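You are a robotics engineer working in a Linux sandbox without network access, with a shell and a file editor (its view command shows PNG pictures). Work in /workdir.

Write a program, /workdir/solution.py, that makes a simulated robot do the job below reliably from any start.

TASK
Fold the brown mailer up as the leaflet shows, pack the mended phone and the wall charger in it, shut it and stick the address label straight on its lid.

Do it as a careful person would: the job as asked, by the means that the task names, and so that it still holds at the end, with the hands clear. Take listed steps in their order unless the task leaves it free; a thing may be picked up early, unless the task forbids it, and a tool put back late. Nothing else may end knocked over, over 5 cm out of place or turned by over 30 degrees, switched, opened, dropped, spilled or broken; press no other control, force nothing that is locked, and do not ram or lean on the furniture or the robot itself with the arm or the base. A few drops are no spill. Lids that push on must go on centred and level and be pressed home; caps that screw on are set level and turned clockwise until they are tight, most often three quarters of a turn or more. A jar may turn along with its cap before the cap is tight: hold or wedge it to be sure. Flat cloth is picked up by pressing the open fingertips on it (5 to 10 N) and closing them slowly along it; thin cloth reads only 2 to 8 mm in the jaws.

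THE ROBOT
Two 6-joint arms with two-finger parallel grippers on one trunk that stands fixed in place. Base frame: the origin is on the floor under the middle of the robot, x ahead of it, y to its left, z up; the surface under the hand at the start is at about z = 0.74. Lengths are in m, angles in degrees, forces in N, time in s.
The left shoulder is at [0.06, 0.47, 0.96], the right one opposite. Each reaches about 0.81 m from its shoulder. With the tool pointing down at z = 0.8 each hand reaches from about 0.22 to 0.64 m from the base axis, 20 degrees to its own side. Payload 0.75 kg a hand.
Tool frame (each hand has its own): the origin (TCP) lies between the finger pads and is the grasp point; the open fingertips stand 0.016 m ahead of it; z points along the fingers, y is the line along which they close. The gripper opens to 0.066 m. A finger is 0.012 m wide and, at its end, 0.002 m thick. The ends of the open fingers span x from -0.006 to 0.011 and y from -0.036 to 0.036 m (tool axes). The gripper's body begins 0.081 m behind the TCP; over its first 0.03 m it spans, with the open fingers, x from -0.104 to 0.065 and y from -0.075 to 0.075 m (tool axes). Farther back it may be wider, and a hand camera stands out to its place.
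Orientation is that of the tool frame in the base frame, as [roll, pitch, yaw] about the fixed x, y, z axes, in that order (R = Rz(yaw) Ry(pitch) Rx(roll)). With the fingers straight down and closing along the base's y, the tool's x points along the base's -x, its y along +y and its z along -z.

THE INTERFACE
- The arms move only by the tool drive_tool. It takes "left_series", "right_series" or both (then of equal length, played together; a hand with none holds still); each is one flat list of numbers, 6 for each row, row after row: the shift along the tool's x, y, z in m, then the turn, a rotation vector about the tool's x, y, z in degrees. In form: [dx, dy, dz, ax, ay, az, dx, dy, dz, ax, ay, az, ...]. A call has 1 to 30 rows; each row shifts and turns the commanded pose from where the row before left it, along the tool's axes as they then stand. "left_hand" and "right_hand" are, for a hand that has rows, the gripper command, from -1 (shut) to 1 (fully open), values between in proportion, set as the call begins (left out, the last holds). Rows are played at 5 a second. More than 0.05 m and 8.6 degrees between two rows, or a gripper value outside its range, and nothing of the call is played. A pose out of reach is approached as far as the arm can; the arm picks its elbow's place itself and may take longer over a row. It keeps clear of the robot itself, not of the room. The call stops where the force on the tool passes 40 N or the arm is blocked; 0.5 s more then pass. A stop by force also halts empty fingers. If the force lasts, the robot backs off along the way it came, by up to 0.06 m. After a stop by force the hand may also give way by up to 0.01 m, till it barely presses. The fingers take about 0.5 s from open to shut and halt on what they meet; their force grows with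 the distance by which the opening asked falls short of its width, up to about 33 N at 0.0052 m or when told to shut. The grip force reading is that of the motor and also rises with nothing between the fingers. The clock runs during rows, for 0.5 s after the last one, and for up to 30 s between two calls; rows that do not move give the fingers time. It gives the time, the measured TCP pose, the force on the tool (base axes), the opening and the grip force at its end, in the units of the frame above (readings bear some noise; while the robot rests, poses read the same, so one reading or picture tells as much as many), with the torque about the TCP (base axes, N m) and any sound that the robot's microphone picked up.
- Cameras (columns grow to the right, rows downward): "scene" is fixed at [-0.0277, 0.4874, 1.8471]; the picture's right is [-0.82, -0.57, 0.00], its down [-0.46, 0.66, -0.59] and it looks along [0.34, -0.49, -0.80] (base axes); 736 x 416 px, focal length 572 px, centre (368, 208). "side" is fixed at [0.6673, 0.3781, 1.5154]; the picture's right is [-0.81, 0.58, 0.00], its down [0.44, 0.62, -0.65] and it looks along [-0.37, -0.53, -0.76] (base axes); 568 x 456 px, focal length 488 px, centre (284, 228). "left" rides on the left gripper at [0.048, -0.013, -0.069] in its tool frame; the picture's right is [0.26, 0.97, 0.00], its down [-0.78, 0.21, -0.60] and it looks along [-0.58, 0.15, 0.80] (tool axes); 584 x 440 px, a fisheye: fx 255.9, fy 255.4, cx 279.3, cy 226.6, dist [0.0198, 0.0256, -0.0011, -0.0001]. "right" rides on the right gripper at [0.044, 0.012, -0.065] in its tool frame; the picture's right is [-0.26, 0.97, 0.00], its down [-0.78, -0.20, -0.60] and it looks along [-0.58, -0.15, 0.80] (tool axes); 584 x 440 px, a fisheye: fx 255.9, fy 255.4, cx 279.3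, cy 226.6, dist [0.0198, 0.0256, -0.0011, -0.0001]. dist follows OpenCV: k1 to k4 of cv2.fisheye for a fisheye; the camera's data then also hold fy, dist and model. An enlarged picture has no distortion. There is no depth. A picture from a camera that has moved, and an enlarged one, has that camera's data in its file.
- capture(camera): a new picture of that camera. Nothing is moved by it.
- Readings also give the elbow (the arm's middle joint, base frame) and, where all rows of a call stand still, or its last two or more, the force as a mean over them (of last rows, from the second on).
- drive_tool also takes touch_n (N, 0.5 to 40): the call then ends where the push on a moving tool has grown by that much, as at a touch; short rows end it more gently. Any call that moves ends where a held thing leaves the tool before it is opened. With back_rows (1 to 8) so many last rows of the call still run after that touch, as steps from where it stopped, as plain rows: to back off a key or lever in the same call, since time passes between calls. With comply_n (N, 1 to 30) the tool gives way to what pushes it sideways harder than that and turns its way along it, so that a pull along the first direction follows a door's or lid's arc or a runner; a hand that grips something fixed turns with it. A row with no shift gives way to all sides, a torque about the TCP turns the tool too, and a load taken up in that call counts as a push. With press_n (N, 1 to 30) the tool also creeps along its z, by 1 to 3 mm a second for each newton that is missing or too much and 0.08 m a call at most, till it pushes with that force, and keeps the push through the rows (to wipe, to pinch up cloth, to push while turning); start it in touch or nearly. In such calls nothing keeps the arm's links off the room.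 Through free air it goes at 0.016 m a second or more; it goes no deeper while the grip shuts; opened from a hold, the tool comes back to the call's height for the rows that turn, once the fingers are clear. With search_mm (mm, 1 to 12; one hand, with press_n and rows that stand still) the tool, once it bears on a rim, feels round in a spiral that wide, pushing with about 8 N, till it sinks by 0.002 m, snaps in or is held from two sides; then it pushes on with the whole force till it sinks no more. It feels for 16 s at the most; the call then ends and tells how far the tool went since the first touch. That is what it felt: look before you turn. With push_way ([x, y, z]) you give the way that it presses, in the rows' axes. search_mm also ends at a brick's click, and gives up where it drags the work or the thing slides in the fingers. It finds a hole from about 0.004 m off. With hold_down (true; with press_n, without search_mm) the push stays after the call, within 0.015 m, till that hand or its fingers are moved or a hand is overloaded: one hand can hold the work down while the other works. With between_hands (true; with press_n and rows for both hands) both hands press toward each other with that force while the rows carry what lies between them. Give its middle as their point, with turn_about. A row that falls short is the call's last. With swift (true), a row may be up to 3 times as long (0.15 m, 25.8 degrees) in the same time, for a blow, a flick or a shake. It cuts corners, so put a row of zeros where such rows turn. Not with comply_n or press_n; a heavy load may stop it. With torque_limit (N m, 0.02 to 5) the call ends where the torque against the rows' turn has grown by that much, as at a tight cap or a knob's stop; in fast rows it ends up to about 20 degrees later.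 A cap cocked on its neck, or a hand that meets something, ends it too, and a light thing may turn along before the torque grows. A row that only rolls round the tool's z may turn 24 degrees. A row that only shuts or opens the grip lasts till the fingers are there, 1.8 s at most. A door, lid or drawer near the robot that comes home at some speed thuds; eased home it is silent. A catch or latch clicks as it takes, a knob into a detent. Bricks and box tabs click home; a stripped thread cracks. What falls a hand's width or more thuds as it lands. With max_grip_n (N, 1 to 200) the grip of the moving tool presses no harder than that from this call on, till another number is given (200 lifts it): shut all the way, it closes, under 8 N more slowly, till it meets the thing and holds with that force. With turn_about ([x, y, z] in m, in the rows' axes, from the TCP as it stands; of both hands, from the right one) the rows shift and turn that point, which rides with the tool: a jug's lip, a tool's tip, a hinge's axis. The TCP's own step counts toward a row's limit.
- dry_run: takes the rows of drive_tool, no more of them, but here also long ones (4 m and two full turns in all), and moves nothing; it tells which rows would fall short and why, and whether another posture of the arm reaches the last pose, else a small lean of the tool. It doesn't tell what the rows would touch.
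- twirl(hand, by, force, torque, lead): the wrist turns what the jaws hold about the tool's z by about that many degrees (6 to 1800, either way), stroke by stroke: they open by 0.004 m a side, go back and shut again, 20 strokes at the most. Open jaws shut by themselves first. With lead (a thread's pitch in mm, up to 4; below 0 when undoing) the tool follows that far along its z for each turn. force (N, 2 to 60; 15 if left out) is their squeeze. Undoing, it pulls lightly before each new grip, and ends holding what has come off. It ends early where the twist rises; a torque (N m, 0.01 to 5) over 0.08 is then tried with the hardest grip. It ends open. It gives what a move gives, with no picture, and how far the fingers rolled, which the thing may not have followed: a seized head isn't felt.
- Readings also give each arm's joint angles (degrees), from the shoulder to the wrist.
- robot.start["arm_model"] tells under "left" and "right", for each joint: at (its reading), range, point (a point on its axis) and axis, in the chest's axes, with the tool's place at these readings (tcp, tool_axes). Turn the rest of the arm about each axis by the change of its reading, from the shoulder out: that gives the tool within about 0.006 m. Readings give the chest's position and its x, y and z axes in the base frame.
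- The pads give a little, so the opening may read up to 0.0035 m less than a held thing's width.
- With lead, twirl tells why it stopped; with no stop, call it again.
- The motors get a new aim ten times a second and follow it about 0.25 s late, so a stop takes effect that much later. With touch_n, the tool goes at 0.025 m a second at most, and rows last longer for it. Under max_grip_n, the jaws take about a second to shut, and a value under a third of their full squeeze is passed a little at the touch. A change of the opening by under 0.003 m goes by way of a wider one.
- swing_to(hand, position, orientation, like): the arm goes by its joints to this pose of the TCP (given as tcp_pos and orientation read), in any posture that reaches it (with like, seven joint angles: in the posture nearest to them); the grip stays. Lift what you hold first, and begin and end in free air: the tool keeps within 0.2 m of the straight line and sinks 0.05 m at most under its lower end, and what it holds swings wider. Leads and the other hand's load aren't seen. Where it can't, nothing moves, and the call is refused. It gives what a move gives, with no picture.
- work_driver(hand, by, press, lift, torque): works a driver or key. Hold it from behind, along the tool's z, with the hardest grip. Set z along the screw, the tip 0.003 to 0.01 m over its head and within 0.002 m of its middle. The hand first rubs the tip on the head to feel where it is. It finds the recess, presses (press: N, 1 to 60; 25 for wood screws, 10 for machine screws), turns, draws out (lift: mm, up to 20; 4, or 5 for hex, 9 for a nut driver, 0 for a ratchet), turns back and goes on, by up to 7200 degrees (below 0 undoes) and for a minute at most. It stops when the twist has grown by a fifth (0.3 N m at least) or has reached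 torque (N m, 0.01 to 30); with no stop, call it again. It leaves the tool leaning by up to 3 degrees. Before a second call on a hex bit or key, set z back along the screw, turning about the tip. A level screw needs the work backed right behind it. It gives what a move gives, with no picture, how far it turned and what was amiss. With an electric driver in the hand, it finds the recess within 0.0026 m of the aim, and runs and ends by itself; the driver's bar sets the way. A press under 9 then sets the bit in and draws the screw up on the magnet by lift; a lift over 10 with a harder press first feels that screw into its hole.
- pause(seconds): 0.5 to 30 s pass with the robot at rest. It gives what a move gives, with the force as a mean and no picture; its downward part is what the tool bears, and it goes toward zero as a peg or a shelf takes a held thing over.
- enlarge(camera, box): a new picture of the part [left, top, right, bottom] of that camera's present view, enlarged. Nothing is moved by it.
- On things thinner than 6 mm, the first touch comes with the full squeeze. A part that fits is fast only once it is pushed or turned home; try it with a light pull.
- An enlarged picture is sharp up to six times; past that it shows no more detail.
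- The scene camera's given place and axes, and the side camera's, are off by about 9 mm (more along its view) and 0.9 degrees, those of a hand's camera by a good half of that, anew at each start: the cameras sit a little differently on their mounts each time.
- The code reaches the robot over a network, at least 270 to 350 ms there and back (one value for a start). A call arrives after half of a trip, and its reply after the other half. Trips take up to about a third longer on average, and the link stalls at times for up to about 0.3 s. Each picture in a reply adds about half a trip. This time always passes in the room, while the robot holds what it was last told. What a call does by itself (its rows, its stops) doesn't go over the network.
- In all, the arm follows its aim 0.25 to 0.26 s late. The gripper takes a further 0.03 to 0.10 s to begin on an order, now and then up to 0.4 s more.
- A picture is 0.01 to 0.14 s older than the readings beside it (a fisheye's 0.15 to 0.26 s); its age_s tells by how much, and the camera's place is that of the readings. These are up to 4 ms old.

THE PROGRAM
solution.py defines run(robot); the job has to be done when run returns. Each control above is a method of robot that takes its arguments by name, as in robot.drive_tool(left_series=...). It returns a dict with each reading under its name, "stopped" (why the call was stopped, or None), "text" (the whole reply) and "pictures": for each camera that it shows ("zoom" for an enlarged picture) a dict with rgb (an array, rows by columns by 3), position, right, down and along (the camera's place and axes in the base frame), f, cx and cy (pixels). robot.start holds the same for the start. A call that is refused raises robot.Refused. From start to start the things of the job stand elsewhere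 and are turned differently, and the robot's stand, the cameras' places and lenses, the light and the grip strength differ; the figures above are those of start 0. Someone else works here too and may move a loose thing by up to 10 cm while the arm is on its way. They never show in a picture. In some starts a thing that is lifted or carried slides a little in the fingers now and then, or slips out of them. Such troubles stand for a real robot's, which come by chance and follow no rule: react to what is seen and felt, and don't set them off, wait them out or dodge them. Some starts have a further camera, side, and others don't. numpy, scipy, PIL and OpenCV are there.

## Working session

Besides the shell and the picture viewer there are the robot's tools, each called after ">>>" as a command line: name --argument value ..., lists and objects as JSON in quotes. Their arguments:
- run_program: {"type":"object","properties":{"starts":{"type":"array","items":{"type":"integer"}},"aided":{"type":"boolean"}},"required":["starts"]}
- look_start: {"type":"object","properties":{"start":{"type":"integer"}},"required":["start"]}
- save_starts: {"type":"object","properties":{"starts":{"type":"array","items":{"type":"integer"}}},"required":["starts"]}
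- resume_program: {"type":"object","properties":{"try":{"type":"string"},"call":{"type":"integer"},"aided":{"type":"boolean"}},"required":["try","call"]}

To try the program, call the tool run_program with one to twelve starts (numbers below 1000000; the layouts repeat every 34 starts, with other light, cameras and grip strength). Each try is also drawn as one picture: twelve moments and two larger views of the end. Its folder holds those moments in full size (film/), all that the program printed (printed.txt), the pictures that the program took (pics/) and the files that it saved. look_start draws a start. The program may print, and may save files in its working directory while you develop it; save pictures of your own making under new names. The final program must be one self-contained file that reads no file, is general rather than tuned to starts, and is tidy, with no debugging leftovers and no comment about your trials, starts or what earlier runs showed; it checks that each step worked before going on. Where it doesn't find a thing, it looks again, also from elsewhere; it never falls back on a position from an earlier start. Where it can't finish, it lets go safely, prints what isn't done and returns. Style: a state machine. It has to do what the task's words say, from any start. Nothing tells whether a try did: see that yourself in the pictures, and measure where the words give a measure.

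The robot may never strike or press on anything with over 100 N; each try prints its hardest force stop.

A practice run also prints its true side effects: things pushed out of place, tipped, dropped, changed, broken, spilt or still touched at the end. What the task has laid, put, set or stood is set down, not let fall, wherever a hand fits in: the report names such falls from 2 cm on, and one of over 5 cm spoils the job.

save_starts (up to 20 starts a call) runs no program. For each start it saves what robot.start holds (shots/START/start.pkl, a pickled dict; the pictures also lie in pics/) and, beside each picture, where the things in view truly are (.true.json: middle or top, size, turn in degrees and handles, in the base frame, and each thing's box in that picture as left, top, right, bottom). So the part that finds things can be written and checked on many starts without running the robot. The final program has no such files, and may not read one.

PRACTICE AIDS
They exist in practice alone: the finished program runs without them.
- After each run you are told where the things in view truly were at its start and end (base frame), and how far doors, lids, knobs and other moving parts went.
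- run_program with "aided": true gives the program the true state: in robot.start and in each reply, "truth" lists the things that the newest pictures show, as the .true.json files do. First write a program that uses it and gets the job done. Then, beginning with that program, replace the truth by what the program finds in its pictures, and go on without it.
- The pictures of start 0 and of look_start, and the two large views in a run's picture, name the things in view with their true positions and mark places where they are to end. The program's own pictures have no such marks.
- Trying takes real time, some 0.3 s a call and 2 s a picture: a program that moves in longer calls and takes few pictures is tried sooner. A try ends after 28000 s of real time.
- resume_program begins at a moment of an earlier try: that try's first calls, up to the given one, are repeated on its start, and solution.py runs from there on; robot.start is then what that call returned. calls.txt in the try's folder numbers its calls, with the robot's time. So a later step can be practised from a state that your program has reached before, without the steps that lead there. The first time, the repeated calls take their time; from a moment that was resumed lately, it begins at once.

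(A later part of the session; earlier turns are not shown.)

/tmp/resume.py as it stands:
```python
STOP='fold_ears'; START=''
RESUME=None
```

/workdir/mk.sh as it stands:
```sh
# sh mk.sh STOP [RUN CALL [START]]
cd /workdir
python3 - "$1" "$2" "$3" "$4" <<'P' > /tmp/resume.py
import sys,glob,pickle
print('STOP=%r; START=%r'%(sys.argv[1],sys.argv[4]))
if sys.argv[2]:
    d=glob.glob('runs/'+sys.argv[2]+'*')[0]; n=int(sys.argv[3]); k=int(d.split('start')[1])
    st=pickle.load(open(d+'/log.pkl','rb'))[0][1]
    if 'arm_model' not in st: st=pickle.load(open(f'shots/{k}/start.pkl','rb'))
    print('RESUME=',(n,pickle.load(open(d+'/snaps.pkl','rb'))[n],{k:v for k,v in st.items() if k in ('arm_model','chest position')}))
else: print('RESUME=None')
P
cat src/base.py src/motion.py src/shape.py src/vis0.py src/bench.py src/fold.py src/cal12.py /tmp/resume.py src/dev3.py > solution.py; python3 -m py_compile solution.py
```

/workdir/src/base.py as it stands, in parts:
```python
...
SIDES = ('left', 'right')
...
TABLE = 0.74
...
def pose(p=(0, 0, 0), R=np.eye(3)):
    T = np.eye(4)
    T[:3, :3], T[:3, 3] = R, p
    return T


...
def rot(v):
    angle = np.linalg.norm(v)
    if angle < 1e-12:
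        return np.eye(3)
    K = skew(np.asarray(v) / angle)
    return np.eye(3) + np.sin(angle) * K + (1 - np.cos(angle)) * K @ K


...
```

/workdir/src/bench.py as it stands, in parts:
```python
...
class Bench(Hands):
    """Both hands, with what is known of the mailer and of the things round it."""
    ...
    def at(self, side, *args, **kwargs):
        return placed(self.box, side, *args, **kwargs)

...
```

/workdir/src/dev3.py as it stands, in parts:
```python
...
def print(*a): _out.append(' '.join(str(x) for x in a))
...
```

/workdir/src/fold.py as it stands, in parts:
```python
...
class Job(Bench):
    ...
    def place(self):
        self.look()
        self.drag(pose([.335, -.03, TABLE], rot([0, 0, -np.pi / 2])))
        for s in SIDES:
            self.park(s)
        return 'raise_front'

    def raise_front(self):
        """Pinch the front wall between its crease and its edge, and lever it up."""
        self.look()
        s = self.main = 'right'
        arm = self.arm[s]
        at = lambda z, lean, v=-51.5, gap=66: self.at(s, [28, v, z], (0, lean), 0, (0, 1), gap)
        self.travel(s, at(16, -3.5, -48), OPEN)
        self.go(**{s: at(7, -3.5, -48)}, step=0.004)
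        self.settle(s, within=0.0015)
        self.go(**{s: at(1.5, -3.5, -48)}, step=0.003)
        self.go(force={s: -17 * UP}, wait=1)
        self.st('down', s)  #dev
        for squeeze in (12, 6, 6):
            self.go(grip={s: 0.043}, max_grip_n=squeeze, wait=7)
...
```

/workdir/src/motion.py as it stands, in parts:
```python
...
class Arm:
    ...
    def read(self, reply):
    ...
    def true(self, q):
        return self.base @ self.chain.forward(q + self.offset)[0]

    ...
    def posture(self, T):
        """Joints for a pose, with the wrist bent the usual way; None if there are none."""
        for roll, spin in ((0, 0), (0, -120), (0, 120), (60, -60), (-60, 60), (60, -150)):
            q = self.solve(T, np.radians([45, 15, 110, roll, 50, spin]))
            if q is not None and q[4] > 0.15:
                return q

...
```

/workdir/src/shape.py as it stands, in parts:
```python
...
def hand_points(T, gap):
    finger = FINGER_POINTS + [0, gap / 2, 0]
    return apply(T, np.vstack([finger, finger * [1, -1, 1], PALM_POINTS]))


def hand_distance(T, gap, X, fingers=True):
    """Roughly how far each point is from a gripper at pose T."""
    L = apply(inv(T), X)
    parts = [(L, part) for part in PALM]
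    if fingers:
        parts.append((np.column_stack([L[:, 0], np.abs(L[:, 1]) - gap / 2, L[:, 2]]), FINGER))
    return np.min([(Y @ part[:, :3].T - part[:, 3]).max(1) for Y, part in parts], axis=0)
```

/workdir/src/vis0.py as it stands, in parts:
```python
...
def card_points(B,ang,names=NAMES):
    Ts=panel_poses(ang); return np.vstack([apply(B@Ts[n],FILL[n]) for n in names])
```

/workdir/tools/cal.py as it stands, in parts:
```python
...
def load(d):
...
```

```bash
cd /workdir; cat src/vis0.py; cat tools/mont.py tools/o.sh tools/plan.py
```

```text
CARD=0.0026
def mirror(pts): return pts+[(-u,v) for u,v in pts[::-1]]
def build_panels():
    P={}
    def add(name,parent,pivot,axis,poly):
        poly=np.array(poly,float)/1000
        if np.sum(poly[:,0]*np.roll(poly[:,1],-1)-poly[:,1]*np.roll(poly[:,0],-1))<0: poly=poly[::-1]
        P[name]=dict(parent=parent,pivot=np.array([pivot[0]/1000,pivot[1]/1000,CARD/2]),axis=np.array([*axis,0.]),poly=poly)
    add('floor',None,(0,0),(1,0),mirror([(88.3,-51.5),(88.3,51.5)]))
    add('front','floor',(0,-51.5),(-1,0),mirror([(0.01,-100.3),(5.1,-101.7),(8.8,-105.4),(10.2,-110.4),(85,-110.4),(85,-51.5)]))
    add('back','floor',(0,51.5),(1,0),mirror([(85,51.5),(85,110.6)]))
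    add('lid','back',(0,110.6),(1,0),mirror([(77,110.6),(77,210.2)]))
    add('tuck','lid',(0,210.2),(1,0),mirror([(72.1,210.2),(72.1,240.7),(70.5,249),(65.7,256.3),(58.5,261),(50,262.7)]))
    for s,n in ((-1,'L'),(1,'R')):
        f=lambda pts,t=1:[(s*u,t*v) for u,v in pts]
        add('outer'+n,'floor',(s*88.3,0),(0,-s),f([(88.3,-51.5),(93,-52.8),(147.3,-52.8),(147.3,52.8),(93,52.8),(88.3,51.5)]))
        add('top'+n,'outer'+n,(s*147.3,0),(0,-s),f([(147.3,-48.6),(154.1,-48.6),(154.1,48.6),(147.3,48.6)]))
        add('inner'+n,'top'+n,(s*154.1,0),(0,-s),f([(154.1,-48.6),(209.6,-45.5),(209.6,-9.1),(212.6,-7),(212.6,7),(209.6,9.1),(209.6,45.5),(154.1,48.6)]))
        ear=[(85,107.8),(107.7,106.7),(131.5,92.7),(131.5,59.2),(127.3,55),(85,54.5)]
        add('fear'+n,'front',(s*85,0),(0,-s),f(ear,-1))
        add('bear'+n,'back',(s*85,0),(0,-s),f(ear))
        add('wing'+n,'lid',(s*77,0),(0,-s),f([(77,203.3),(126.3,186.2),(126.3,155),(115,136.7),(101.5,122.7),(91.5,117),(77,113.7)]))
    return P
PANELS=build_panels(); NAMES=list(PANELS); HINGES=NAMES[1:]
SLOTS=[np.array([(s*u,v) for u,v in ((78.8,-10.9),(78.8,10.9),(83.4,10.9),(83.4,-10.9))][::s])/1000 for s in (-1,1)]
def panel_poses(ang):
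    out={'floor':np.eye(4)}
    for n in HINGES:
        p=PANELS[n]; R=rot(p['axis']*np.radians(ang.get(n,0.)))
        out[n]=out[p['parent']]@pose(p['pivot']-R@p['pivot'],R)
    return out
def apply(T,X): return X@T[:3,:3].T+T[:3,3]
def inv(T): return pose(-T[:3,:3].T@T[:3,3],T[:3,:3].T)
def build_samples(step=0.004):
    rows=[]
    for k,n in enumerate(NAMES):
        own=PANELS[n]; creases=[m for m in HINGES if m==n or PANELS[m]['parent']==n]
        for poly in [own['poly']]+(SLOTS if n=='floor' else []):
            for a,b in zip(poly,np.roll(poly,-1,0)):
                L=np.linalg.norm(b-a)
                if L<0.0035: continue
                t=(b-a)/L; m=max(1,int(round(L/step)))
                for f in (np.arange(m)+.5)/m:
                    x=a+f*(b-a); crease=-1
                    for c in creases:
                        h=PANELS[c]; d=x-h['pivot'][:2]
                        if abs(d[0]*h['axis'][1]-d[1]*h['axis'][0])<1e-4: crease=NAMES.index(c)
                    rows.append([k,*x,t[1],-t[0],crease])
    r=np.array(rows); return r[:,0].astype(int),r[:,1:3],r[:,3:5],r[:,5].astype(int)
S_PANEL,S_XY,S_OUT,S_CREASE=build_samples()
def inside(poly,xy):
    a=poly[None]; b=np.roll(poly,-1,0)[None]; x=xy[:,:1]; y=xy[:,1:2]
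    cross=((a[...,1]>y)!=(b[...,1]>y))&(x<a[...,0]+(y-a[...,1])*(b[...,0]-a[...,0])/(b[...,1]-a[...,1]+1e-12))
    return cross.sum(1)%2==1
class Picture:
    def __init__(s,p):
        s.rgb=p['rgb']; s.f=np.array([p['f'],p.get('fy',p['f'])]); s.c=np.array([p['cx'],p['cy']]); s.dist=p.get('dist') if p.get('model')=='fisheye' else None
        u,_,v=np.linalg.svd(np.column_stack([p['right'],p['down'],p['along']])); s.T=pose(p['position'],u@v)
        s.img=cv2.GaussianBlur(s.rgb.astype(np.float32),(0,0),0.7); s.h,s.w=s.rgb.shape[:2]
    def project(s,X):
        if s.dist is None: return X[:,:2]/np.maximum(X[:,2:],1e-3)*s.f+s.c-0.5
        r=np.maximum(np.hypot(X[:,0],X[:,1]),1e-9); t=np.arctan2(r,X[:,2]); k=s.dist; t2=t*t
        return X[:,:2]*(t*(1+t2*(k[0]+t2*(k[1]+t2*(k[2]+t2*k[3]))))/r)[:,None]*s.f+s.c-0.5
    def rays(s,px):
        m=(np.asarray(px,float)+0.5-s.c)/s.f
        if s.dist is None: X=np.column_stack([m,np.ones(len(m))]); return X/np.linalg.norm(X,axis=1)[:,None]
        d=np.maximum(np.linalg.norm(m,axis=1),1e-9); t=d.copy(); k=s.dist
        for _ in range(12): t2=t*t; t=d/(1+t2*(k[0]+t2*(k[1]+t2*(k[2]+t2*k[3]))))
        return np.column_stack([m*(np.sin(t)/d)[:,None],np.cos(t)])
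    def within(s,X,px,m=4):
        ok=(px[:,0]>m)&(px[:,1]>m)&(px[:,0]<s.w-m)&(px[:,1]<s.h-m)&(X[:,2]>0.01)
        if s.dist is not None: ok&=np.linalg.norm(px-s.c,axis=1)<0.48*s.w
        return ok
    def sample(s,px,img=None):
        return cv2.remap(s.img if img is None else img,px[...,0].astype(np.float32),px[...,1].astype(np.float32),cv2.INTER_LINEAR,borderMode=cv2.BORDER_REPLICATE)
def warmth(c): return (c[...,0]-c[...,2])/(c[...,0]+c[...,2]+20)
def outline(ang,eye,occ=()):
    """Visible edge samples, in the box frame: points, outward directions, sample numbers."""
    Ts=panel_poses(ang); A=np.array([Ts[n] for n in NAMES])
    facing=np.einsum('kj,kj->k',A[:,:3,2],eye-A[:,:3,3])-CARD/2
    loc=np.column_stack([S_XY,np.where(facing[S_PANEL]>0,CARD,0)])
    X=np.einsum('nij,nj->ni',A[S_PANEL,:3,:3],loc)+A[S_PANEL,:3,3]
    O=np.einsum('nij,nj->ni',A[S_PANEL,:3,:2],S_OUT)
    ray=eye-X; dist=np.linalg.norm(ray,axis=1)
    ok=(np.abs(facing[S_PANEL])>0.12*dist)&(S_CREASE<0)
    for k,n in enumerate(NAMES):
        L=(X-A[k,:3,3])@A[k,:3,:3]; e=(eye-A[k,:3,3])@A[k,:3,:3]
        zf=CARD if facing[k]>0 else 0
        t=(zf-L[:,2])/(e[2]-L[:,2]+1e-12); i=np.flatnonzero(ok&(S_PANEL!=k)&(t*dist>0.001)&(t<1))
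        if len(i): ok[i[inside(PANELS[n]['poly'],L[i,:2]+t[i,None]*(e[:2]-L[i,:2]))]]=False
    i=np.flatnonzero(ok); return X[i],O[i],i,loc[i]
def find_edges(pic,px,nrm,reach):
    k=np.arange(-reach-5,reach+5.01); prof=pic.sample(px[:,None]+k[None,:,None]*nrm[:,None])
    red=prof[...,0]; w=warmth(prof)
    g=(red[:,4:-6]-red[:,6:-4])/(red[:,3:-7]+25)
    inner=np.minimum(w[:,2:-8],w[:,:-10]); outer=np.minimum(w[:,8:-2],w[:,10:])
    score=np.clip(g,0,None)*np.clip((inner-0.08)/0.08,0,1)*(red[:,2:-8]>45)
    peak=(g>=np.roll(g,1,1))&(g>=np.roll(g,-1,1)); peak[:,[0,-1]]=False
    score=np.minimum(score,0.2)*peak*(score>0.05)*np.exp(-0.5*(k[5:-5]/reach)**2)
    j=score.argmax(1); n=np.arange(len(px)); ok=score[n,j]>0; j=np.clip(j,1,g.shape[1]-2)
    a,b,c=g[n,j-1],g[n,j],g[n,j+1]
    return k[5:-5][j]+np.clip(0.5*(a-c)/np.minimum(a-2*b+c,-1e-6),-.5,.5),ok
def fit_camera(pic,T,ang,reaches=(30,20,12,8,5,3,3),sig=(0.01,0.06),mask=None):
    """T: camera pose in the box frame."""
    T0=T.copy()
    for reach in reaches:
        X,O,idx,_=outline(ang,T[:3,3]); W=inv(T); C=apply(W,X); px=pic.project(C)
        Tn=np.cross(O,[0,0,1]); tp=pic.project(apply(W,X+1e-4*Tn))-px; op=pic.project(apply(W,X+1e-4*O))-px
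        nrm=tp[:,::-1]*[1,-1]/np.linalg.norm(tp,axis=1)[:,None]; nrm*=np.sign((nrm*op).sum(1))[:,None]
        ok=pic.within(C,px)
        if mask is not None: ok&=pic.sample(px[None],mask)[0]==0
        X,px,nrm,idx=X[ok],px[ok],nrm[ok],idx[ok]; nv=len(X)
        d,ok=find_edges(pic,px,nrm,reach); X,tgt,nrm,idx=X[ok],(px+d[:,None]*nrm)[ok],nrm[ok],idx[ok]
        for it in range(5):
            C=apply(inv(T),X); px=pic.project(C); r=((px-tgt)*nrm).sum(1)
            G=np.column_stack([((pic.project(C+1e-5*e)-px)*nrm).sum(1)/1e-5 for e in np.eye(3)])
            J=-np.hstack([G,np.cross(C,G)]); sc=max(0.5,reach/3/(1+it/2)); w=1/(1+(r/sc)**2)**2/max(1,reach/4)**2
            D=inv(T0)@T; e0=np.r_[D[:3,3],rotv(D[:3,:3])]; Pw=1/np.repeat(sig,3)**2
            H=J.T@(J*w[:,None])+np.diag(Pw); dx=-np.linalg.solve(H,J.T@(w*r)+Pw*e0); T=T@pose(dx[:3],rot(dx[3:]))
    return T,dict(n=nv,good=int((np.abs(r)<1).sum()),H=H,px=px,r=r,idx=idx,X=X,nrm=nrm)
def draw(pic,T,ang,info=None,scale=1):
    im=cv2.resize(pic.rgb,None,fx=scale,fy=scale,interpolation=cv2.INTER_CUBIC); X,O,idx,_=outline(ang,T[:3,3]); C=apply(inv(T),X); px=pic.project(C)
    for p in px[pic.within(C,px)]: cv2.circle(im,tuple(((p+.5)*scale).astype(int)),1,(255,0,0),-1)
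    if info:
        for p in info['px'][np.abs(info['r'])<1]: cv2.circle(im,tuple(((p+.5)*scale).astype(int)),1,(0,255,0),-1)
    return im
def coarse_turn(pic,T,ang,span=9,step=1.5):
    """Turn the camera to where the outline has card inside and table outside."""
    X,O,_,_=outline(ang,T[:3,3]); X,O=X[::2],O[::2]; w=warmth(pic.img)
    m=cv2.GaussianBlur((((w>0.1)&(pic.img[...,0]>50))*1.0-(w<-0.15)).astype(np.float32),(0,0),3)
    W=inv(T); d=0.03*np.linalg.norm(X-T[:3,3],axis=1)[:,None]; A=apply(W,X-O*d); Bq=apply(W,X+O*d); best=(-1e9,None)
    for c in (-5,0,5):
        for a in np.arange(-span,span+.01,step):
            for b in np.arange(-span,span+.01,step):
                R=rot(np.radians([a,b,c])); Ca=A@R; pa=pic.project(Ca); pb=pic.project(Bq@R); ok=pic.within(Ca,pa)
                v=pic.sample(np.stack([pa,pb]),m); sc=(np.minimum(v[0],-v[1])*ok).clip(0).sum()
                if sc>best[0]: best=(sc,R)
    return T@pose([0,0,0],best[1])
def build_fill(step=0.008):
    out={}
    for n in NAMES:
        poly=PANELS[n]['poly']; lo,hi=poly.min(0),poly.max(0)
        G=np.stack(np.meshgrid(*[np.arange(a+step/2,b,step) for a,b in zip(lo,hi)]),-1).reshape(-1,2)
        xy=np.vstack([G[inside(poly,G)],S_XY[S_PANEL==NAMES.index(n)][::2]]); out[n]=np.column_stack([xy,np.full(len(xy),CARD/2)])
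    return out
FILL=build_fill()
def card_points(B,ang,names=NAMES):
    Ts=panel_poses(ang); return np.vstack([apply(B@Ts[n],FILL[n]) for n in names])
import sys,pickle,cv2,numpy as np,glob
def lastrun(k=-1): return sorted(glob.glob('/workdir/runs/*'))[k]
def pics(d):
    log=pickle.load(open(d+'/log.pkl','rb'))
    return [(tag,c,p,r) for tag,r,*_ in log[0 if len(sys.argv)>6 else 1:] for c,p in r.get("pictures",{}).items() if tag!="look" or len(sys.argv)>6]
def montage(ims,cols,w=640,h=None,out='/workdir/view/a.png',tags=None):
    h=h or int(max(w*i.shape[0]/i.shape[1] for i in ims)); cells=[]
    for k,i in enumerate(ims):
        s=min(w/i.shape[1],h/i.shape[0]); j=cv2.resize(i,None,fx=s,fy=s,interpolation=cv2.INTER_AREA if s<1 else cv2.INTER_CUBIC)
        c=np.zeros((h,w,3),np.uint8); c[:min(h,j.shape[0]),:min(w,j.shape[1])]=j[:h,:w]
        if tags: cv2.putText(c,str(tags[k]),(4,18),0,0.55,(255,255,0),2)
        cells.append(c)
    while len(cells)%cols: cells.append(cells[0]*0)
    cv2.imwrite(out,np.vstack([np.hstack(cells[i:i+cols]) for i in range(0,len(cells),cols)])[:,:,::-1])
if __name__=='__main__':
    d=lastrun() if sys.argv[1]=='-' else glob.glob('/workdir/runs/'+sys.argv[1]+'*')[0]
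    P=pics(d)
    idx=np.arange(len(P)); idx=eval('idx['+sys.argv[2]+']'); cols=int(sys.argv[3]); w=int(sys.argv[4]) if len(sys.argv)>4 else 520
    gam=float(sys.argv[5]) if len(sys.argv)>5 else 0.8
    montage([(255*(P[i][2]['rgb']/255)**gam).astype(np.uint8) for i in idx],cols,w,tags=[f'{i} {P[i][0]}' for i in idx]); print(len(P))
d=$(ls -d /workdir/runs/* | tail -1); echo $d; cat $d/out.txt; tail -5 $d/printed.txt
import sys; RESUME=None
for f in ('base','motion','shape','vis0','cal12','prim0'): exec(open(f'/workdir/src/{f}.py').read())
import pickle
np.set_printoptions(precision=0,suppress=True,linewidth=170)
START=pickle.load(open('/workdir/shots/12/start.pkl','rb'))
class G: pass
g=G(); g.arm={s:Arm(s,START) for s in SIDES}
def setbox(x,y,yaw): g.B=pose([x,y,TABLE],rot([0,0,np.radians(yaw)]))
setbox(.36,-.03,-90)
def ik(s,T):
    try: return np.degrees(best(g,s,T))
    except Trouble: return None
def report(tag,ang,B=None,**hands):
    X=card_points(g.B if B is None else B,ang); o=tag
    for s,(T,gap) in hands.items():
        Pts=hand_points(T,gap); low=Pts[Pts[:,2]<.835]
        o+=f' | {s[0]} q{ik(s,T)} card {hand_distance(T,gap,X,False).min()*1000:.0f} tab {(Pts[40:,2].min()-TABLE)*1000:.0f} x {low[:,0].min()*1000 if len(low) else 999:.0f}'
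    if len(hands)==2:
        (A,a),(Bq,b)=hands.values(); o+=f' | hh {min(hand_distance(A,a,hand_points(Bq,b)).min(),hand_distance(Bq,b,hand_points(A,a)).min())*1000:.0f}'
    print(o)
```

View /workdir/runs/003_start8/pics/001_zoom.png

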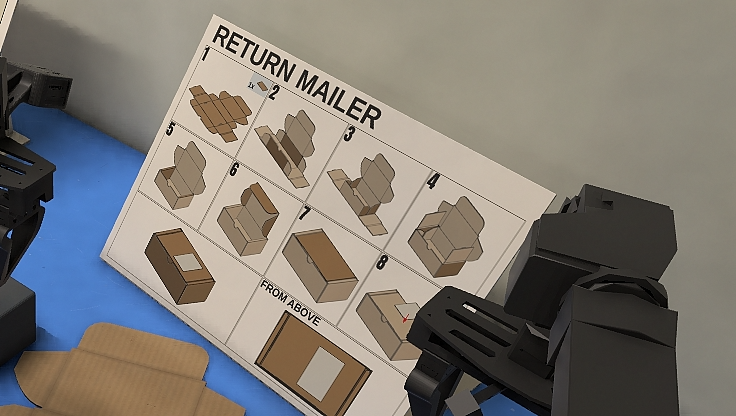

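View /workdir/start0/pics/000_scene.png

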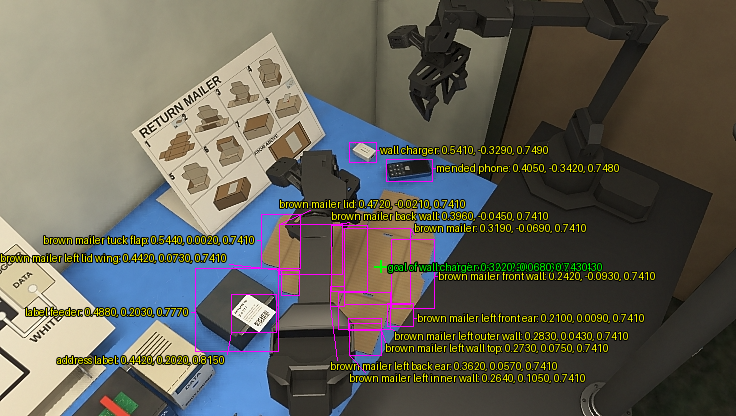

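```bash
cd /workdir; sh tools/o.sh; python3 -c "
import json
d=json.load(open('shots/12/pics/000_scene.true.json'))
for t in d['things']: print(t)
" | cut -c1-420
```

```text
/workdir/runs/026_start12
== #2 place
== #14 raise_front
004)
    ~~~~~~~^^^^^^^^^^^^^^^^^^^^^^^^^^^^^^^^^^^^^
  File "solution.py", line 256, in go
    return self.lead({s: self.arm[s].along(path) for s, path in paths.items()}, grip, force, **options)
           ~~~~~~~~~^^^^^^^^^^^^^^^^^^^^^^^^^^^^^^^^^^^^^^^^^^^^^^^^^^^^^^^^^^^^^^^^^^^^^^^^^^^^^^^^^^^
  File "solution.py", line 277, in lead
    return self.play(commands, wait, options)
           ~~~~~~~~~^^^^^^^^^^^^^^^^^^^^^^^^^
  File "solution.py", line 305, in play
    raise (Slipped if 'left the tool' in why else Trouble)(why)
<run_path>.Trouble: right hand out of reach, approached as far as the arm can: row 2 (row 2: the arm would meet the robot's body; short by 0.004 m and 0.0 degrees)

{'name': 'brown mailer', 'centre': [0.332, -0.066, 0.741], 'size': [0.176, 0.103, 0.003], 'yaw': -85.0, 'tilt': 0, 'foot_top_z': [0.74, 0.743], 'box': [252, 204, 338, 282]}
{'name': 'mended phone', 'centre': [0.288, -0.341, 0.748], 'size': [0.112, 0.049, 0.016], 'yaw': -37.0, 'tilt': 0, 'foot_top_z': [0.74, 0.756], 'box': [288, 343, 363, 386]}
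{'name': 'brown mailer inside', 'top': [0.336, -0.066, 0.743], 'size': [0.132, 0.076], 'yaw': -85.0}
{'name': 'wall charger', 'centre': [0.555, -0.262, 0.749], 'size': [0.069, 0.035, 0.018], 'yaw': -54.0, 'tilt': 0, 'foot_top_z': [0.74, 0.758], 'box': [423, 255, 463, 282]}
{'name': 'address label', 'centre': [0.515, 0.187, 0.815], 'size': [0.052, 0.074, 0.0], 'yaw': -56.0, 'tilt': 0, 'foot_top_z': [0.815, 0.816]}
{'name': 'brown mailer left outer wall', 'centre': [0.321, 0.051, 0.741], 'moves': 'turns', 'axis': [1.0, 0.09, 0.0], 'pivot': [0.324, 0.022, 0.741], 'now': -0.0, 'shut_open': [90.0, 0.0], 'box': [241, 187, 298, 222]}
{'name': 'brown mailer left wall top', 'centre': [0.318, 0.084, 0.741], 'moves': 'turns', 'axis': [1.0, 0.09, 0.0], 'pivot': [0.318, 0.08, 0.741], 'now': -0.0, 'shut_open': [90.0, 0.0], 'box': [242, 186, 285, 203]}
{'name': 'brown mailer left back ear', 'centre': [0.401, 0.048, 0.741], 'handles': [[0.396, 0.064, 0.741]], 'moves': 'turns', 'axis': [1.0, 0.09, 0.0], 'pivot': [0.405, 0.026, 0.741], 'now': 0.0, 'shut_open': [90.0, 0.0], 'box': [292, 185, 322, 204]}
{'name': 'brown mailer left inner wall', 'centre': [0.315, 0.116, 0.741], 'handles': [[0.313, 0.137, 0.741]], 'moves': 'turns', 'axis': [1.0, 0.09, 0.0], 'pivot': [0.318, 0.087, 0.741], 'now': -0.0, 'shut_open': [90.0, 0.0], 'box': [234, 172, 284, 202]}
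{'name': 'brown mailer left front ear', 'centre': [0.243, 0.034, 0.741], 'handles': [[0.245, 0.051, 0.741]], 'moves': 'turns', 'axis': [1.0, 0.09, 0.0], 'pivot': [0.243, 0.011, 0.741], 'now': -0.0, 'shut_open': [90.0, 0.0], 'box': [223, 210, 251, 233]}
{'name': 'brown mailer left lid wing', 'centre': [0.483, 0.046, 0.741], 'handles': [[0.491, 0.067, 0.741]], 'moves': 'turns', 'axis': [1.0, 0.09, 0.0], 'pivot': [0.483, 0.025, 0.741], 'now': 0.0, 'shut_open': [90.0, 0.0], 'box': [325, 173, 362, 196]}
{'name': 'brown mailer back wall', 'centre': [0.412, -0.059, 0.741], 'moves': 'turns', 'axis': [0.09, -1.0, 0.0], 'pivot': [0.383, -0.062, 0.741], 'now': -0.0, 'shut_open': [90.0, 0.0], 'box': [299, 195, 364, 259]}
{'name': 'brown mailer front wall', 'centre': [0.251, -0.073, 0.741], 'moves': 'turns', 'axis': [-0.09, 1.0, 0.0], 'pivot': [0.28, -0.071, 0.741], 'now': 0.0, 'shut_open': [90.0, 0.0], 'box': [225, 223, 287, 295]}
{'name': 'brown mailer right inner wall', 'centre': [0.348, -0.248, 0.741], 'handles': [[0.35, -0.27, 0.741]], 'moves': 'turns', 'axis': [-1.0, -0.09, 0.0], 'pivot': [0.345, -0.22, 0.741], 'now': -0.0, 'shut_open': [90.0, 0.0], 'box': [305, 284, 369, 332]}
{'name': 'brown mailer right wall top', 'centre': [0.345, -0.217, 0.741], 'moves': 'turns', 'axis': [-1.0, -0.09, 0.0], 'pivot': [0.345, -0.213, 0.741], 'now': -0.0, 'shut_open': [90.0, 0.0], 'box': [304, 282, 353, 307]}
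{'name': 'brown mailer right outer wall', 'centre': [0.342, -0.184, 0.741], 'moves': 'turns', 'axis': [-1.0, -0.09, 0.0], 'pivot': [0.339, -0.154, 0.741], 'now': -0.0, 'shut_open': [90.0, 0.0], 'box': [288, 260, 354, 306]}
```

```bash
cd /workdir; sed -i 's/pose(\[.335, -.03, TABLE\]/pose([.357, -.03, TABLE]/' src/fold.py; sh mk.sh fold_ears
```

```text
(no output)
```

>>> run_program --starts '[12]' --aided true

```text
start 12: the program ran to its end; ended at 44 s after 23 calls; force stops 0; side effects: rp mailer is still touched; rp mailer front is still touched; picture: runs/027_start12/film.png
truly, at the start (base frame, m): brown mailer middle [0.332, -0.066, 0.741], turned -85.0 degrees; mended phone middle [0.288, -0.341, 0.748], turned -37.0 degrees; brown mailer inside top [0.336, -0.066, 0.743], turned -85.0 degrees; wall charger middle [0.555, -0.262, 0.749], turned -54.0 degrees; address label middle [0.515, 0.187, 0.815], turned -56.0 degrees; brown mailer left outer wall middle [0.321, 0.051, 0.741], turned to -0.0 degrees (shut 90.0, open 0.0); brown mailer left wall top middle [0.318, 0.084, 0.741], turned to -0.0 degrees (shut 90.0, open 0.0); brown mailer left back ear middle [0.401, 0.048, 0.741], turned to 0.0 degrees (shut 90.0, open 0.0); brown mailer left inner wall middle [0.315, 0.116, 0.741], turned to -0.0 degrees (shut 90.0, open 0.0); brown mailer left front ear middle [0.243, 0.034, 0.741], turned to -0.0 degrees (shut 90.0, open 0.0); brown mailer left lid wing middle [0.483, 0.046, 0.741], turned to 0.0 degrees (shut 90.0, open 0.0); brown mailer back wall middle [0.412, -0.059, 0.741], turned to -0.0 degrees (shut 90.0, open 0.0); brown mailer front wall middle [0.251, -0.073, 0.741], turned to 0.0 degrees (shut 90.0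, open 0.0); brown mailer right inner wall middle [0.348, -0.248, 0.741], turned to -0.0 degrees (shut 90.0, open 0.0); brown mailer right wall top middle [0.345, -0.217, 0.741], turned to -0.0 degrees (shut 90.0, open 0.0); brown mailer right outer wall middle [0.342, -0.184, 0.741], turned to -0.0 degrees (shut 90.0, open 0.0)
truly, at the end (base frame, m): brown mailer middle [0.352, -0.032, 0.741], turned -88.0 degrees; mended phone middle [0.288, -0.341, 0.748], turned -37.0 degrees; brown mailer inside top [0.356, -0.032, 0.743], turned -88.0 degrees; wall charger middle [0.555, -0.262, 0.749], turned -54.0 degrees; address label middle [0.515, 0.187, 0.815], turned -56.0 degrees; brown mailer front wall middle [0.274, -0.035, 0.754], turned to 25.4 degrees (shut 90.0, open 0.0); brown mailer right front ear middle [0.279, -0.142, 0.754], turned to 0.0 degrees (shut 90.0, open 0.0); brown mailer right outer wall middle [0.357, -0.15, 0.742], turned to 0.2 degrees (shut 90.0, open 0.0); brown mailer left front ear middle [0.272, 0.073, 0.754], turned to 0.0 degrees (shut 90.0, open 0.0); brown mailer right wall top middle [0.358, -0.182, 0.742], turned to 0.3 degrees (shut 90.0, open 0.0); brown mailer back wall middle [0.433, -0.029, 0.742], turned to -0.0 degrees (shut 90.0, open 0.0); brown mailer left outer wall middle [0.348, 0.086, 0.742], turned to 0.0 degrees (shut 90.0, open 0.0); brown mailer right back ear middle [0.436, -0.136, 0.742], turned to 0.1 degrees (shut 90.0, open 0.0); brown mailer right inner wall middle [0.359, -0.214, 0.742], turned to -0.0 degrees (shut 90.0, open 0.0); brown mailer left wall top middle [0.347, 0.119, 0.742], turned to 0.1 degrees (shut 90.0, open 0.0); black plug middle [0.261, 0.322, 0.746], turned 180.0 degrees
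truly, parts that move: brown mailer left outer wall turns from 90 (shut) to 0 (open) degrees: -0 at the start, -0 to -0 on the way, 0 at the end; brown mailer left wall top turns from 90 (shut) to 0 (open) degrees: -0 at the start, -0 to 0.1 on the way, 0.1 at the end; brown mailer left back ear turns from 90 (shut) to 0 (open) degrees: 0 at the start, 0 to 0 on the way, 0 at the end; brown mailer left inner wall turns from 90 (shut) to 0 (open) degrees: -0 at the start, -0 to -0 on the way, 0 at the end; brown mailer left front ear turns from 90 (shut) to 0 (open) degrees: -0 at the start, -0 to -0 on the way, 0 at the end; brown mailer left lid wing turns from 90 (shut) to 0 (open) degrees: 0 at the start, 0 to 0 on the way, 0 at the end; brown mailer back wall turns from 90 (shut) to 0 (open) degrees: -0 at the start, -0 to -0 on the way, -0 at the end; brown mailer front wall turns from 90 (shut) to 0 (open) degrees: 0 at the start, 0 to 25.4 on the way, 25.4 at the end
```

```bash
cd /workdir; sh tools/o.sh
```

```text
/workdir/runs/027_start12
== #2 place
== #14 raise_front
#21 down r 30,-81,-0.1 e(2,-0,0.5) g65.8/0 box(0,0,0) 
#22 squeezed r 30,-82,-0.2 e(2,-1,0.3) g60.4/10 box(0,-3,-0) 
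                                                   ~~~~~~~~~~~~~~~~~~~~~~^^
  File "solution.py", line 659, in raise_front
    self.go(**{s: [at(1.5, a, gap=gap) for a in range(28, 54, 5)]}, turn=5, force={s: -12 * UP})
    ~~~~~~~^^^^^^^^^^^^^^^^^^^^^^^^^^^^^^^^^^^^^^^^^^^^^^^^^^^^^^^^^^^^^^^^^^^^^^^^^^^^^^^^^^^^^
  File "solution.py", line 256, in go
    return self.lead({s: self.arm[s].along(path) for s, path in paths.items()}, grip, force, **options)
                         ~~~~~~~~~~~~~~~~~^^^^^^
  File "solution.py", line 209, in along
    raise Trouble(f'the {self.side} hand cannot reach {np.round(T[:3, 3], 3)}')
<run_path>.Trouble: the right hand cannot reach [ 0.284 -0.063  0.766]
```

```bash
cd /workdir; ls exp; ls -t exp | head -1 | xargs -I{} cat exp/{}; cat src/prim0.py; cat runs/025*/out.txt | cut -c1-200
```

```text
e1.py
e10.py
e11.py
e2.py
e3.py
e4.py
e5.py
e6.py
e7.py
e8.py
e9.py
f1.py
f2.py
f3.py
f4.py
def main(g,robot):
    s='right'; S={s:1}; V=g.B[:3,1]; N=17; t=-3.5
    I=lambda z,w,v=-48,gap=66: P(g,s,[40,v,z],(0,w),0,(0,1),gap)
    g.go(right=I(14,t),free=True,grip={s:.066}); g.go(right=I(7,t),step=.004); g.settle(s,within=.0015,tries=2)
    g.go(right=I(1.5,t),step=.003); r=g.go(force={s:-N*UP},wait=1); g.st('down',[s],S)
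    g.go(grip={s:.05},max_grip_n=12,wait=6); g.st('squeezed',[s],S)
    gap=g.arm[s].gap*1000
    g.go(right=[I(1.5,w,-51.5,gap) for w in range(0,25,4)],turn=4); g.st('turn',[s],S)
    r=g.go(right=[I(1.5,w,-51.5,gap) for w in range(28,54,5)],turn=5,force={s:-12*UP}); g.st('turn',[s],S); print(r['right_force']); g.cap('right','up'); g.zoom('side',[0,-50,30],200)
    for k in range(2):
        g.go(grip={s:.066},wait=1,max_grip_n=200,force={s:-10*UP},right=I(1.5,52,-51.5)); g.st('open',[s],S)
        g.go(right=[I(1.5,w,-51.5) for w in range(45,-1,-5)],turn=6); g.st('back',[s],S); print('      inner',apply(inv(g.B)@g.arm[s].T,[0,-g.arm[s].gap/2,0])*1000)
        g.go(grip={s:.045},max_grip_n=6,wait=6,right=I(1.5,0,-51.5,54)); g.st('squeezed',[s],S); g.cap('right','sq')
        gap=g.arm[s].gap*1000
        if gap<48: break
        g.go(right=[I(1.5,w,-51.5,gap) for w in range(5,51,5)],turn=5); g.st('turn',[s],S)
    for gap in (35,25,15,3):
        g.go(grip={s:gap/1000},max_grip_n=6,wait=2,right=I(1.5,0,-51.5,gap)); g.st('close',[s],S)
    g.zoom('side',[0,-50,30],200); g.cap('right','sq')

SIGN={'left':-1,'right':1}; OTHER={'left':'right','right':'left'}
def P(g,side,tip,lean=(0,0),spin=-90,finger=None,gap=0,low=False):
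    """Box-frame pose written for the right hand, mirrored for the left. lean: where the hand is from the tip; spin: camera side."""
    m=np.array([SIGN[side],1,1]); z=-unit([np.tan(np.radians(lean[0])),np.tan(np.radians(lean[1])),1])*m
    x=np.array([cosd(spin),sind(spin),0])*m; R=axes(z,np.cross([0,0,-1],x)); p=np.array(tip,float)*m/1000
    if finger is not None: p=p-R[:,1]*np.sign(R[:,1]@(np.array([*finger,0])*m))*gap/2000
    if low: p[2]+=0.005*abs(R[2,0])+0.002*abs(R[2,1])
    return g.B@pose(p,R)
def up(T,d): return pose([0,0,d/1000])@T
def travel(g,height=110,**ways):
    """Up, across, down."""
    out={}
    for s,T in ways.items():
        A=g.arm[s].goal; z=max(TABLE+height/1000,A[2,3],T[2,3]); qa=g.arm[s].aim
        if A[2,3]<z-.005: g.go(**{s:up(A,(z-A[2,3])*1000)},step=.04)
        top=up(T,(z-T[2,3])*1000); q=best(g,s,top)
        g.swing(s,q); out[s]=T
    g.go(**out,free=True,step=.035)
def best(g,s,T):
    c=[g.arm[s].solve(T,np.radians([45,15,110,a,50,b])) for a,b in ((0,0),(30,-120),(30,120),(70,-60),(-30,0))]; c=[q for q in c if q is not None]
    if not c: raise Trouble(f'no IK {s} {T[:3,3]}')
    return min(c,key=lambda q:abs(q[3])+.3*abs(q[5]))
def press(g,force=14,**spots):
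    travel(g,**{s:up(T,16) for s,T in spots.items()})
    g.go(**{s:[up(T,6),up(T,2),up(T,-1.5)] for s,T in spots.items()},step=.005)
    g.go(force={s:[0,0,-force] for s in spots},wait=1)
def let_go(g,*ss):
    for s in ss: g.arm[s].trim*=0
    here={s:pose(g.arm[s].T[:3,3],g.arm[s].goal[:3,:3]) for s in ss}
    g.go(**here,force={s:[0,0,0] for s in ss},step=.05)
    g.go(**{s:[up(T,5),up(T,25)] for s,T in here.items()},step=.01)
def look(g):
    g.cap('side' if 'side' in g.cams else 'scene'); g.B=g.robot.box(); return g.robot.ang()
def drag(g,x,y,yaw,spots=((115,20),(115,20))):
    N=6
    press(g,N,**{s:P(g,s,[*p,2.6],(20,-10),-90,low=True) for s,p in zip(SIDES,spots)}); g.st('pressed')
    D=pose([x,y,TABLE],rot([0,0,np.radians(yaw)]))@inv(g.B)
    T={s:pose(apply(D,g.arm[s].goal[:3,3]),g.arm[s].goal[:3,:3]) for s in SIDES}
    F={s:unit(T[s][:3,3]-g.arm[s].goal[:3,3])*.25*N-N*UP for s in SIDES}
    g.go(force=F); g.go(**T,step=.012); g.B=D@g.B; g.st('dragged')
    for i in range(2): g.settle(*SIDES,within=.005,tries=1); g.st('settled')
    let_go(g,*SIDES); look(g); print('box',g.B[:2,3],np.degrees(np.arctan2(g.B[1,0],g.B[0,0])))
#32 down r 40.8,-114.8,-1.6 e(0.8,-1.2,0.9) g65.5/0 box(0,0,0,t0) 
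#33 squeezed r 40.9,-112.2,-1.5 e(0.9,-1.6,0.8) g59.5/10 box(-0,-2,-0,t0) 
#34 turn r 41.9,-104.2,23.4 e(1.9,1.0,-2.0) g58.1/10 box(-2,-1,1,t0) front=25
#35 turn r 41.3,-87.2,45.5 e(1.3,-1.0,-2.0) g55.7/10 box(-2,-0,1,t0) front=51 outerR=1
[-11.1, -8.0, 24.6]
#38 open r 40.9,-92.7,50.6 e(0.9,-1.3,-2.1) g63.9/0 box(-2,0,1,t0) front=23 outerR=1
#39 back r 40.3,-116.7,1.8 e(0.3,0.7,0.3) g65.7/1 box(-2,0,1,t0) front=23 outerR=1
      inner [ 40.6065 -50.9839   1.4785]
#40 squeezed r 40.8,-104.9,1.5 e(0.8,-0.2,-0.0) g52.4/7 box(-3,-2,1,t0) front=24
#42 turn r 40.8,-85.6,39.9 e(0.8,-1.0,-1.0) g50.5/4 box(-3,-2,1,t0) front=71
#43 open r 39.1,-90.1,50.7 e(-0.9,1.3,-1.9) g63.7/0 box(-3,-2,1,t0) front=34
#44 back r 41.1,-117.6,1.8 e(1.1,-0.1,0.3) g66.0/0 box(-0,-3,1,t0) front=34
      inner [ 41.4623 -51.5833   1.1384]
#45 squeezed r 41.1,-100.6,1.4 e(1.1,1.0,-0.1) g46.1/2 box(-0,-6,1,t0) front=38
#47 close r 40.7,-88.8,1.5 e(0.7,-2.9,0.0) g33.8/2 box(-1,-5,1,t0) front=52
Traceback (most recent call last):
  File "solution.py", line 542, in run
    try: main(g,robot)
         ~~~~^^^^^^^^^
  File "solution.py", line 607, in main
    g.go(grip={s:gap/1000},max_grip_n=6,wait=2,right=I(1.5,0,-51.5,gap)); g.st('close',[s],S)
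    ~~~~^^^^^^^^^^^^^^^^^^^^^^^^^^^^^^^^^^^^^^^^^^^^^^^^^^^^^^^^^^^^^^^^
  File "solution.py", line 236, in go
    return self.play(commands, wait, options)
           ~~~~~~~~~^^^^^^^^^^^^^^^^^^^^^^^^^
  File "solution.py", line 263, in play
    raise Trouble(reply['stopped'] or short[0])
<run_path>.Trouble: stopped in row 3 (right hand): the held thing left the tool; the commanded pose is now the measured one
```

```bash
cd /workdir; cat > tools/plan.py <<'E'
import sys; RESUME=None
for f in ('base','motion','shape','vis0','bench','cal12'): exec(open(f'/workdir/src/{f}.py').read())
import pickle
np.set_printoptions(precision=0,suppress=True,linewidth=170)
class R_: start=pickle.load(open('/workdir/shots/12/start.pkl','rb'))
g=Bench(R_)
def setbox(x,y,yaw): g.box=pose([x,y,TABLE],rot([0,0,np.radians(yaw)]))
setbox(.36,-.03,-90)
def ik(s,T):
    q=g.arm[s].posture(T)
    return None if q is None else np.degrees(q)
def report(tag,ang,B=None,**hands):
    X=card_points(g.box if B is None else B,ang); o=tag
    for s,(T,gap) in hands.items():
        Pts=hand_points(T,gap); low=Pts[Pts[:,2]<.835]
        o+=f' | {s[0]} q{ik(s,T)} card {hand_distance(T,gap,X,False).min()*1000:.0f} tab {(Pts[40:,2].min()-TABLE)*1000:.0f} x {low[:,0].min()*1000 if len(low) else 999:.0f}'
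    if len(hands)==2:
        (A,a),(Bq,b)=hands.values(); o+=f' | hh {min(hand_distance(A,a,hand_points(Bq,b)).min(),hand_distance(Bq,b,hand_points(A,a)).min())*1000:.0f}'
    print(o)
E
cat > /tmp/a.py <<'E'
exec(open('/workdir/tools/plan.py').read())
for x,y,yaw in ((.352,-.032,-88),(.352,-.06,-90),(.352,0,-90),(.34,0,-70),(.34,-.03,-110)):
  setbox(x,y,yaw)
  for s in SIDES:
    print(x,y,yaw,s,[ik(s,g.at(s,[28,-51.5,1.5],(0,a),0,(0,1),58)) for a in (0,30,45,53)])
E
python3 /tmp/a.py | sed 's/array//g'
```

```text
0.352 -0.032 -88 left [([ 66.,  49.,  71.,  -0.,  59., -22.]), ([ 56.,  62.,  48.,  25.,  87., -37.]), None, None]
0.352 -0.032 -88 right [([ 63.,  39.,  92.,  -0.,  49., -29.]), ([ 52.,  51.,  71.,  23.,  79., -49.]), ([ 48.,  61.,  56.,  31.,  97., -50.]), None]
0.352 -0.06 -90 left [([ 67.,  54.,  62.,  -0.,  64., -23.]), None, None, None]
0.352 -0.06 -90 right [([ 61.,  36.,  98.,  -0.,  46., -29.]), ([ 50.,  47.,  79.,  23.,  75., -50.]), ([ 46.,  56.,  66.,  31.,  92., -53.]), ([ 44.,  62.,  58.,  35., 101., -52.])]
0.352 0 -90 left [([ 65.,  44.,  82.,  -0.,  54., -25.]), ([ 54.,  56.,  61.,  24.,  83., -43.]), None, None]
0.352 0 -90 right [([ 65.,  44.,  82.,  -0.,  54., -25.]), ([ 54.,  56.,  61.,  24.,  83., -43.]), None, None]
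0.34 0 -70 left [([68., 47., 76., -0., 57., -3.]), ([ 55.,  52.,  69.,  31.,  70., -28.]), ([ 50.,  58.,  63.,  42.,  81., -35.]), ([ 48.,  62.,  58.,  48.,  87., -37.])]
0.34 0 -70 right [([ 63.,  40.,  89.,  -0.,  50., -47.]), ([ 55.,  58.,  57.,  17.,  90., -59.]), None, None]
0.34 -0.03 -110 left [([ 65.,  45.,  81.,  -0.,  54., -45.]), ([ 57.,  65.,  43.,  18.,  97., -55.]), None, None]
0.34 -0.03 -110 right [([66., 43., 85., -0., 53., -4.]), ([ 53.,  48.,  78.,  31.,  67., -32.]), ([ 48.,  54.,  72.,  42.,  79., -40.]), ([ 46.,  58.,  67.,  47.,  85., -42.])]
```

```bash
cd /workdir; sed -i 's/pose(\[.357, -.03, TABLE\], rot(\[0, 0, -np.pi \/ 2\]))/pose([.355, -.045, TABLE], rot([0, 0, np.radians(-98)]))/; s/\[28, v, z\]/[35, v, z]/' src/fold.py; sh mk.sh fold_ears
```

```text
(no output)
```

>>> run_program --starts '[12]' --aided true

```text
start 12: the program ran to its end; ended at 124 s after 66 calls; force stops 0; side effects: rp mailer right side is still touched; picture: runs/028_start12/film.png
truly, at the start (base frame, m): brown mailer middle [0.332, -0.066, 0.741], turned -85.0 degrees; mended phone middle [0.288, -0.341, 0.748], turned -37.0 degrees; brown mailer inside top [0.336, -0.066, 0.743], turned -85.0 degrees; wall charger middle [0.555, -0.262, 0.749], turned -54.0 degrees; address label middle [0.515, 0.187, 0.815], turned -56.0 degrees; brown mailer left outer wall middle [0.321, 0.051, 0.741], turned to -0.0 degrees (shut 90.0, open 0.0); brown mailer left wall top middle [0.318, 0.084, 0.741], turned to -0.0 degrees (shut 90.0, open 0.0); brown mailer left back ear middle [0.401, 0.048, 0.741], turned to 0.0 degrees (shut 90.0, open 0.0); brown mailer left inner wall middle [0.315, 0.116, 0.741], turned to -0.0 degrees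 (shut 90.0, open 0.0); brown mailer left front ear middle [0.243, 0.034, 0.741], turned to -0.0 degrees (shut 90.0, open 0.0); brown mailer left lid wing middle [0.483, 0.046, 0.741], turned to 0.0 degrees (shut 90.0, open 0.0); brown mailer back wall middle [0.412, -0.059, 0.741], turned to -0.0 degrees (shut 90.0, open 0.0); brown mailer front wall middle [0.251, -0.073, 0.741], turned to 0.0 degrees (shut 90.0, open 0.0); brown mailer right inner wall middle [0.348, -0.248, 0.741], turned to -0.0 degrees (shut 90.0, open 0.0); brown mailer right wall top middle [0.345, -0.217, 0.741], turned to -0.0 degrees (shut 90.0, open 0.0); brown mailer right outer wall middle [0.342, -0.184, 0.741], turned to -0.0 degrees (shut 90.0, open 0.0)
truly, at the end (base frame, m): brown mailer middle [0.426, -0.064, 0.742], turned -122.0 degrees; mended phone middle [0.288, -0.341, 0.748], turned -37.0 degrees; brown mailer inside top [0.43, -0.067, 0.743], turned -122.0 degrees; wall charger middle [0.555, -0.262, 0.749], turned -54.0 degrees; address label middle [0.515, 0.187, 0.815], turned -56.0 degrees; brown mailer right wall top middle [0.346, -0.192, 0.741], turned to 0.3 degrees (shut 90.0, open 0.0); brown mailer right outer wall middle [0.363, -0.164, 0.741], turned to -0.0 degrees (shut 90.0, open 0.0); brown mailer right inner wall middle [0.328, -0.219, 0.742], turned to -0.1 degrees (shut 90.0, open 0.0); brown mailer right back ear middle [0.435, -0.197, 0.75], turned to 0.1 degrees (shut 90.0, open 0.0); brown mailer right front ear middle [0.309, -0.117, 0.762], turned to 0.0 degrees (shut 90.0, open 0.0); brown mailer front wall middle [0.366, -0.026, 0.762], turned to 45.8 degrees (shut 90.0, open 0.0); brown mailer right lid wing middle [0.505, -0.231, 0.776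], turned to 0.1 degrees (shut 90.0, open 0.0); brown mailer back wall middle [0.494, -0.107, 0.751], turned to 18.2 degrees (shut 90.0, open 0.0); brown mailer left front ear middle [0.424, 0.064, 0.762], turned to -0.3 degrees (shut 90.0, open 0.0); brown mailer lid middle [0.557, -0.147, 0.775], turned to -0.0 degrees (shut 90.0, open 0.0); brown mailer left outer wall middle [0.489, 0.035, 0.742], turned to -0.0 degrees (shut 90.0, open 0.0)
truly, parts that move: brown mailer left outer wall turns from 90 (shut) to 0 (open) degrees: -0 at the start, -0 to 1.6 on the way, -0 at the end; brown mailer left wall top turns from 90 (shut) to 0 (open) degrees: -0 at the start, -0 to 0.3 on the way, 0.1 at the end; brown mailer left back ear turns from 90 (shut) to 0 (open) degrees: 0 at the start, 0 to 0.4 on the way, 0.4 at the end; brown mailer left inner wall turns from 90 (shut) to 0 (open) degrees: -0 at the start, -0 to -0 on the way, -0 at the end; brown mailer left front ear turns from 90 (shut) to 0 (open) degrees: -0 at the start, -0.3 to -0 on the way, -0.3 at the end; brown mailer left lid wing turns from 90 (shut) to 0 (open) degrees: 0 at the start, 0 to 0.4 on the way, 0.4 at the end; brown mailer back wall turns from 90 (shut) to 0 (open) degrees: -0 at the start, -0.1 to 61.4 on the way, 18.2 at the end; brown mailer front wall turns from 90 (shut) to 0 (open) degrees: 0 at the start, 0 to 83.6 on the way, 45.8 at the end
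```

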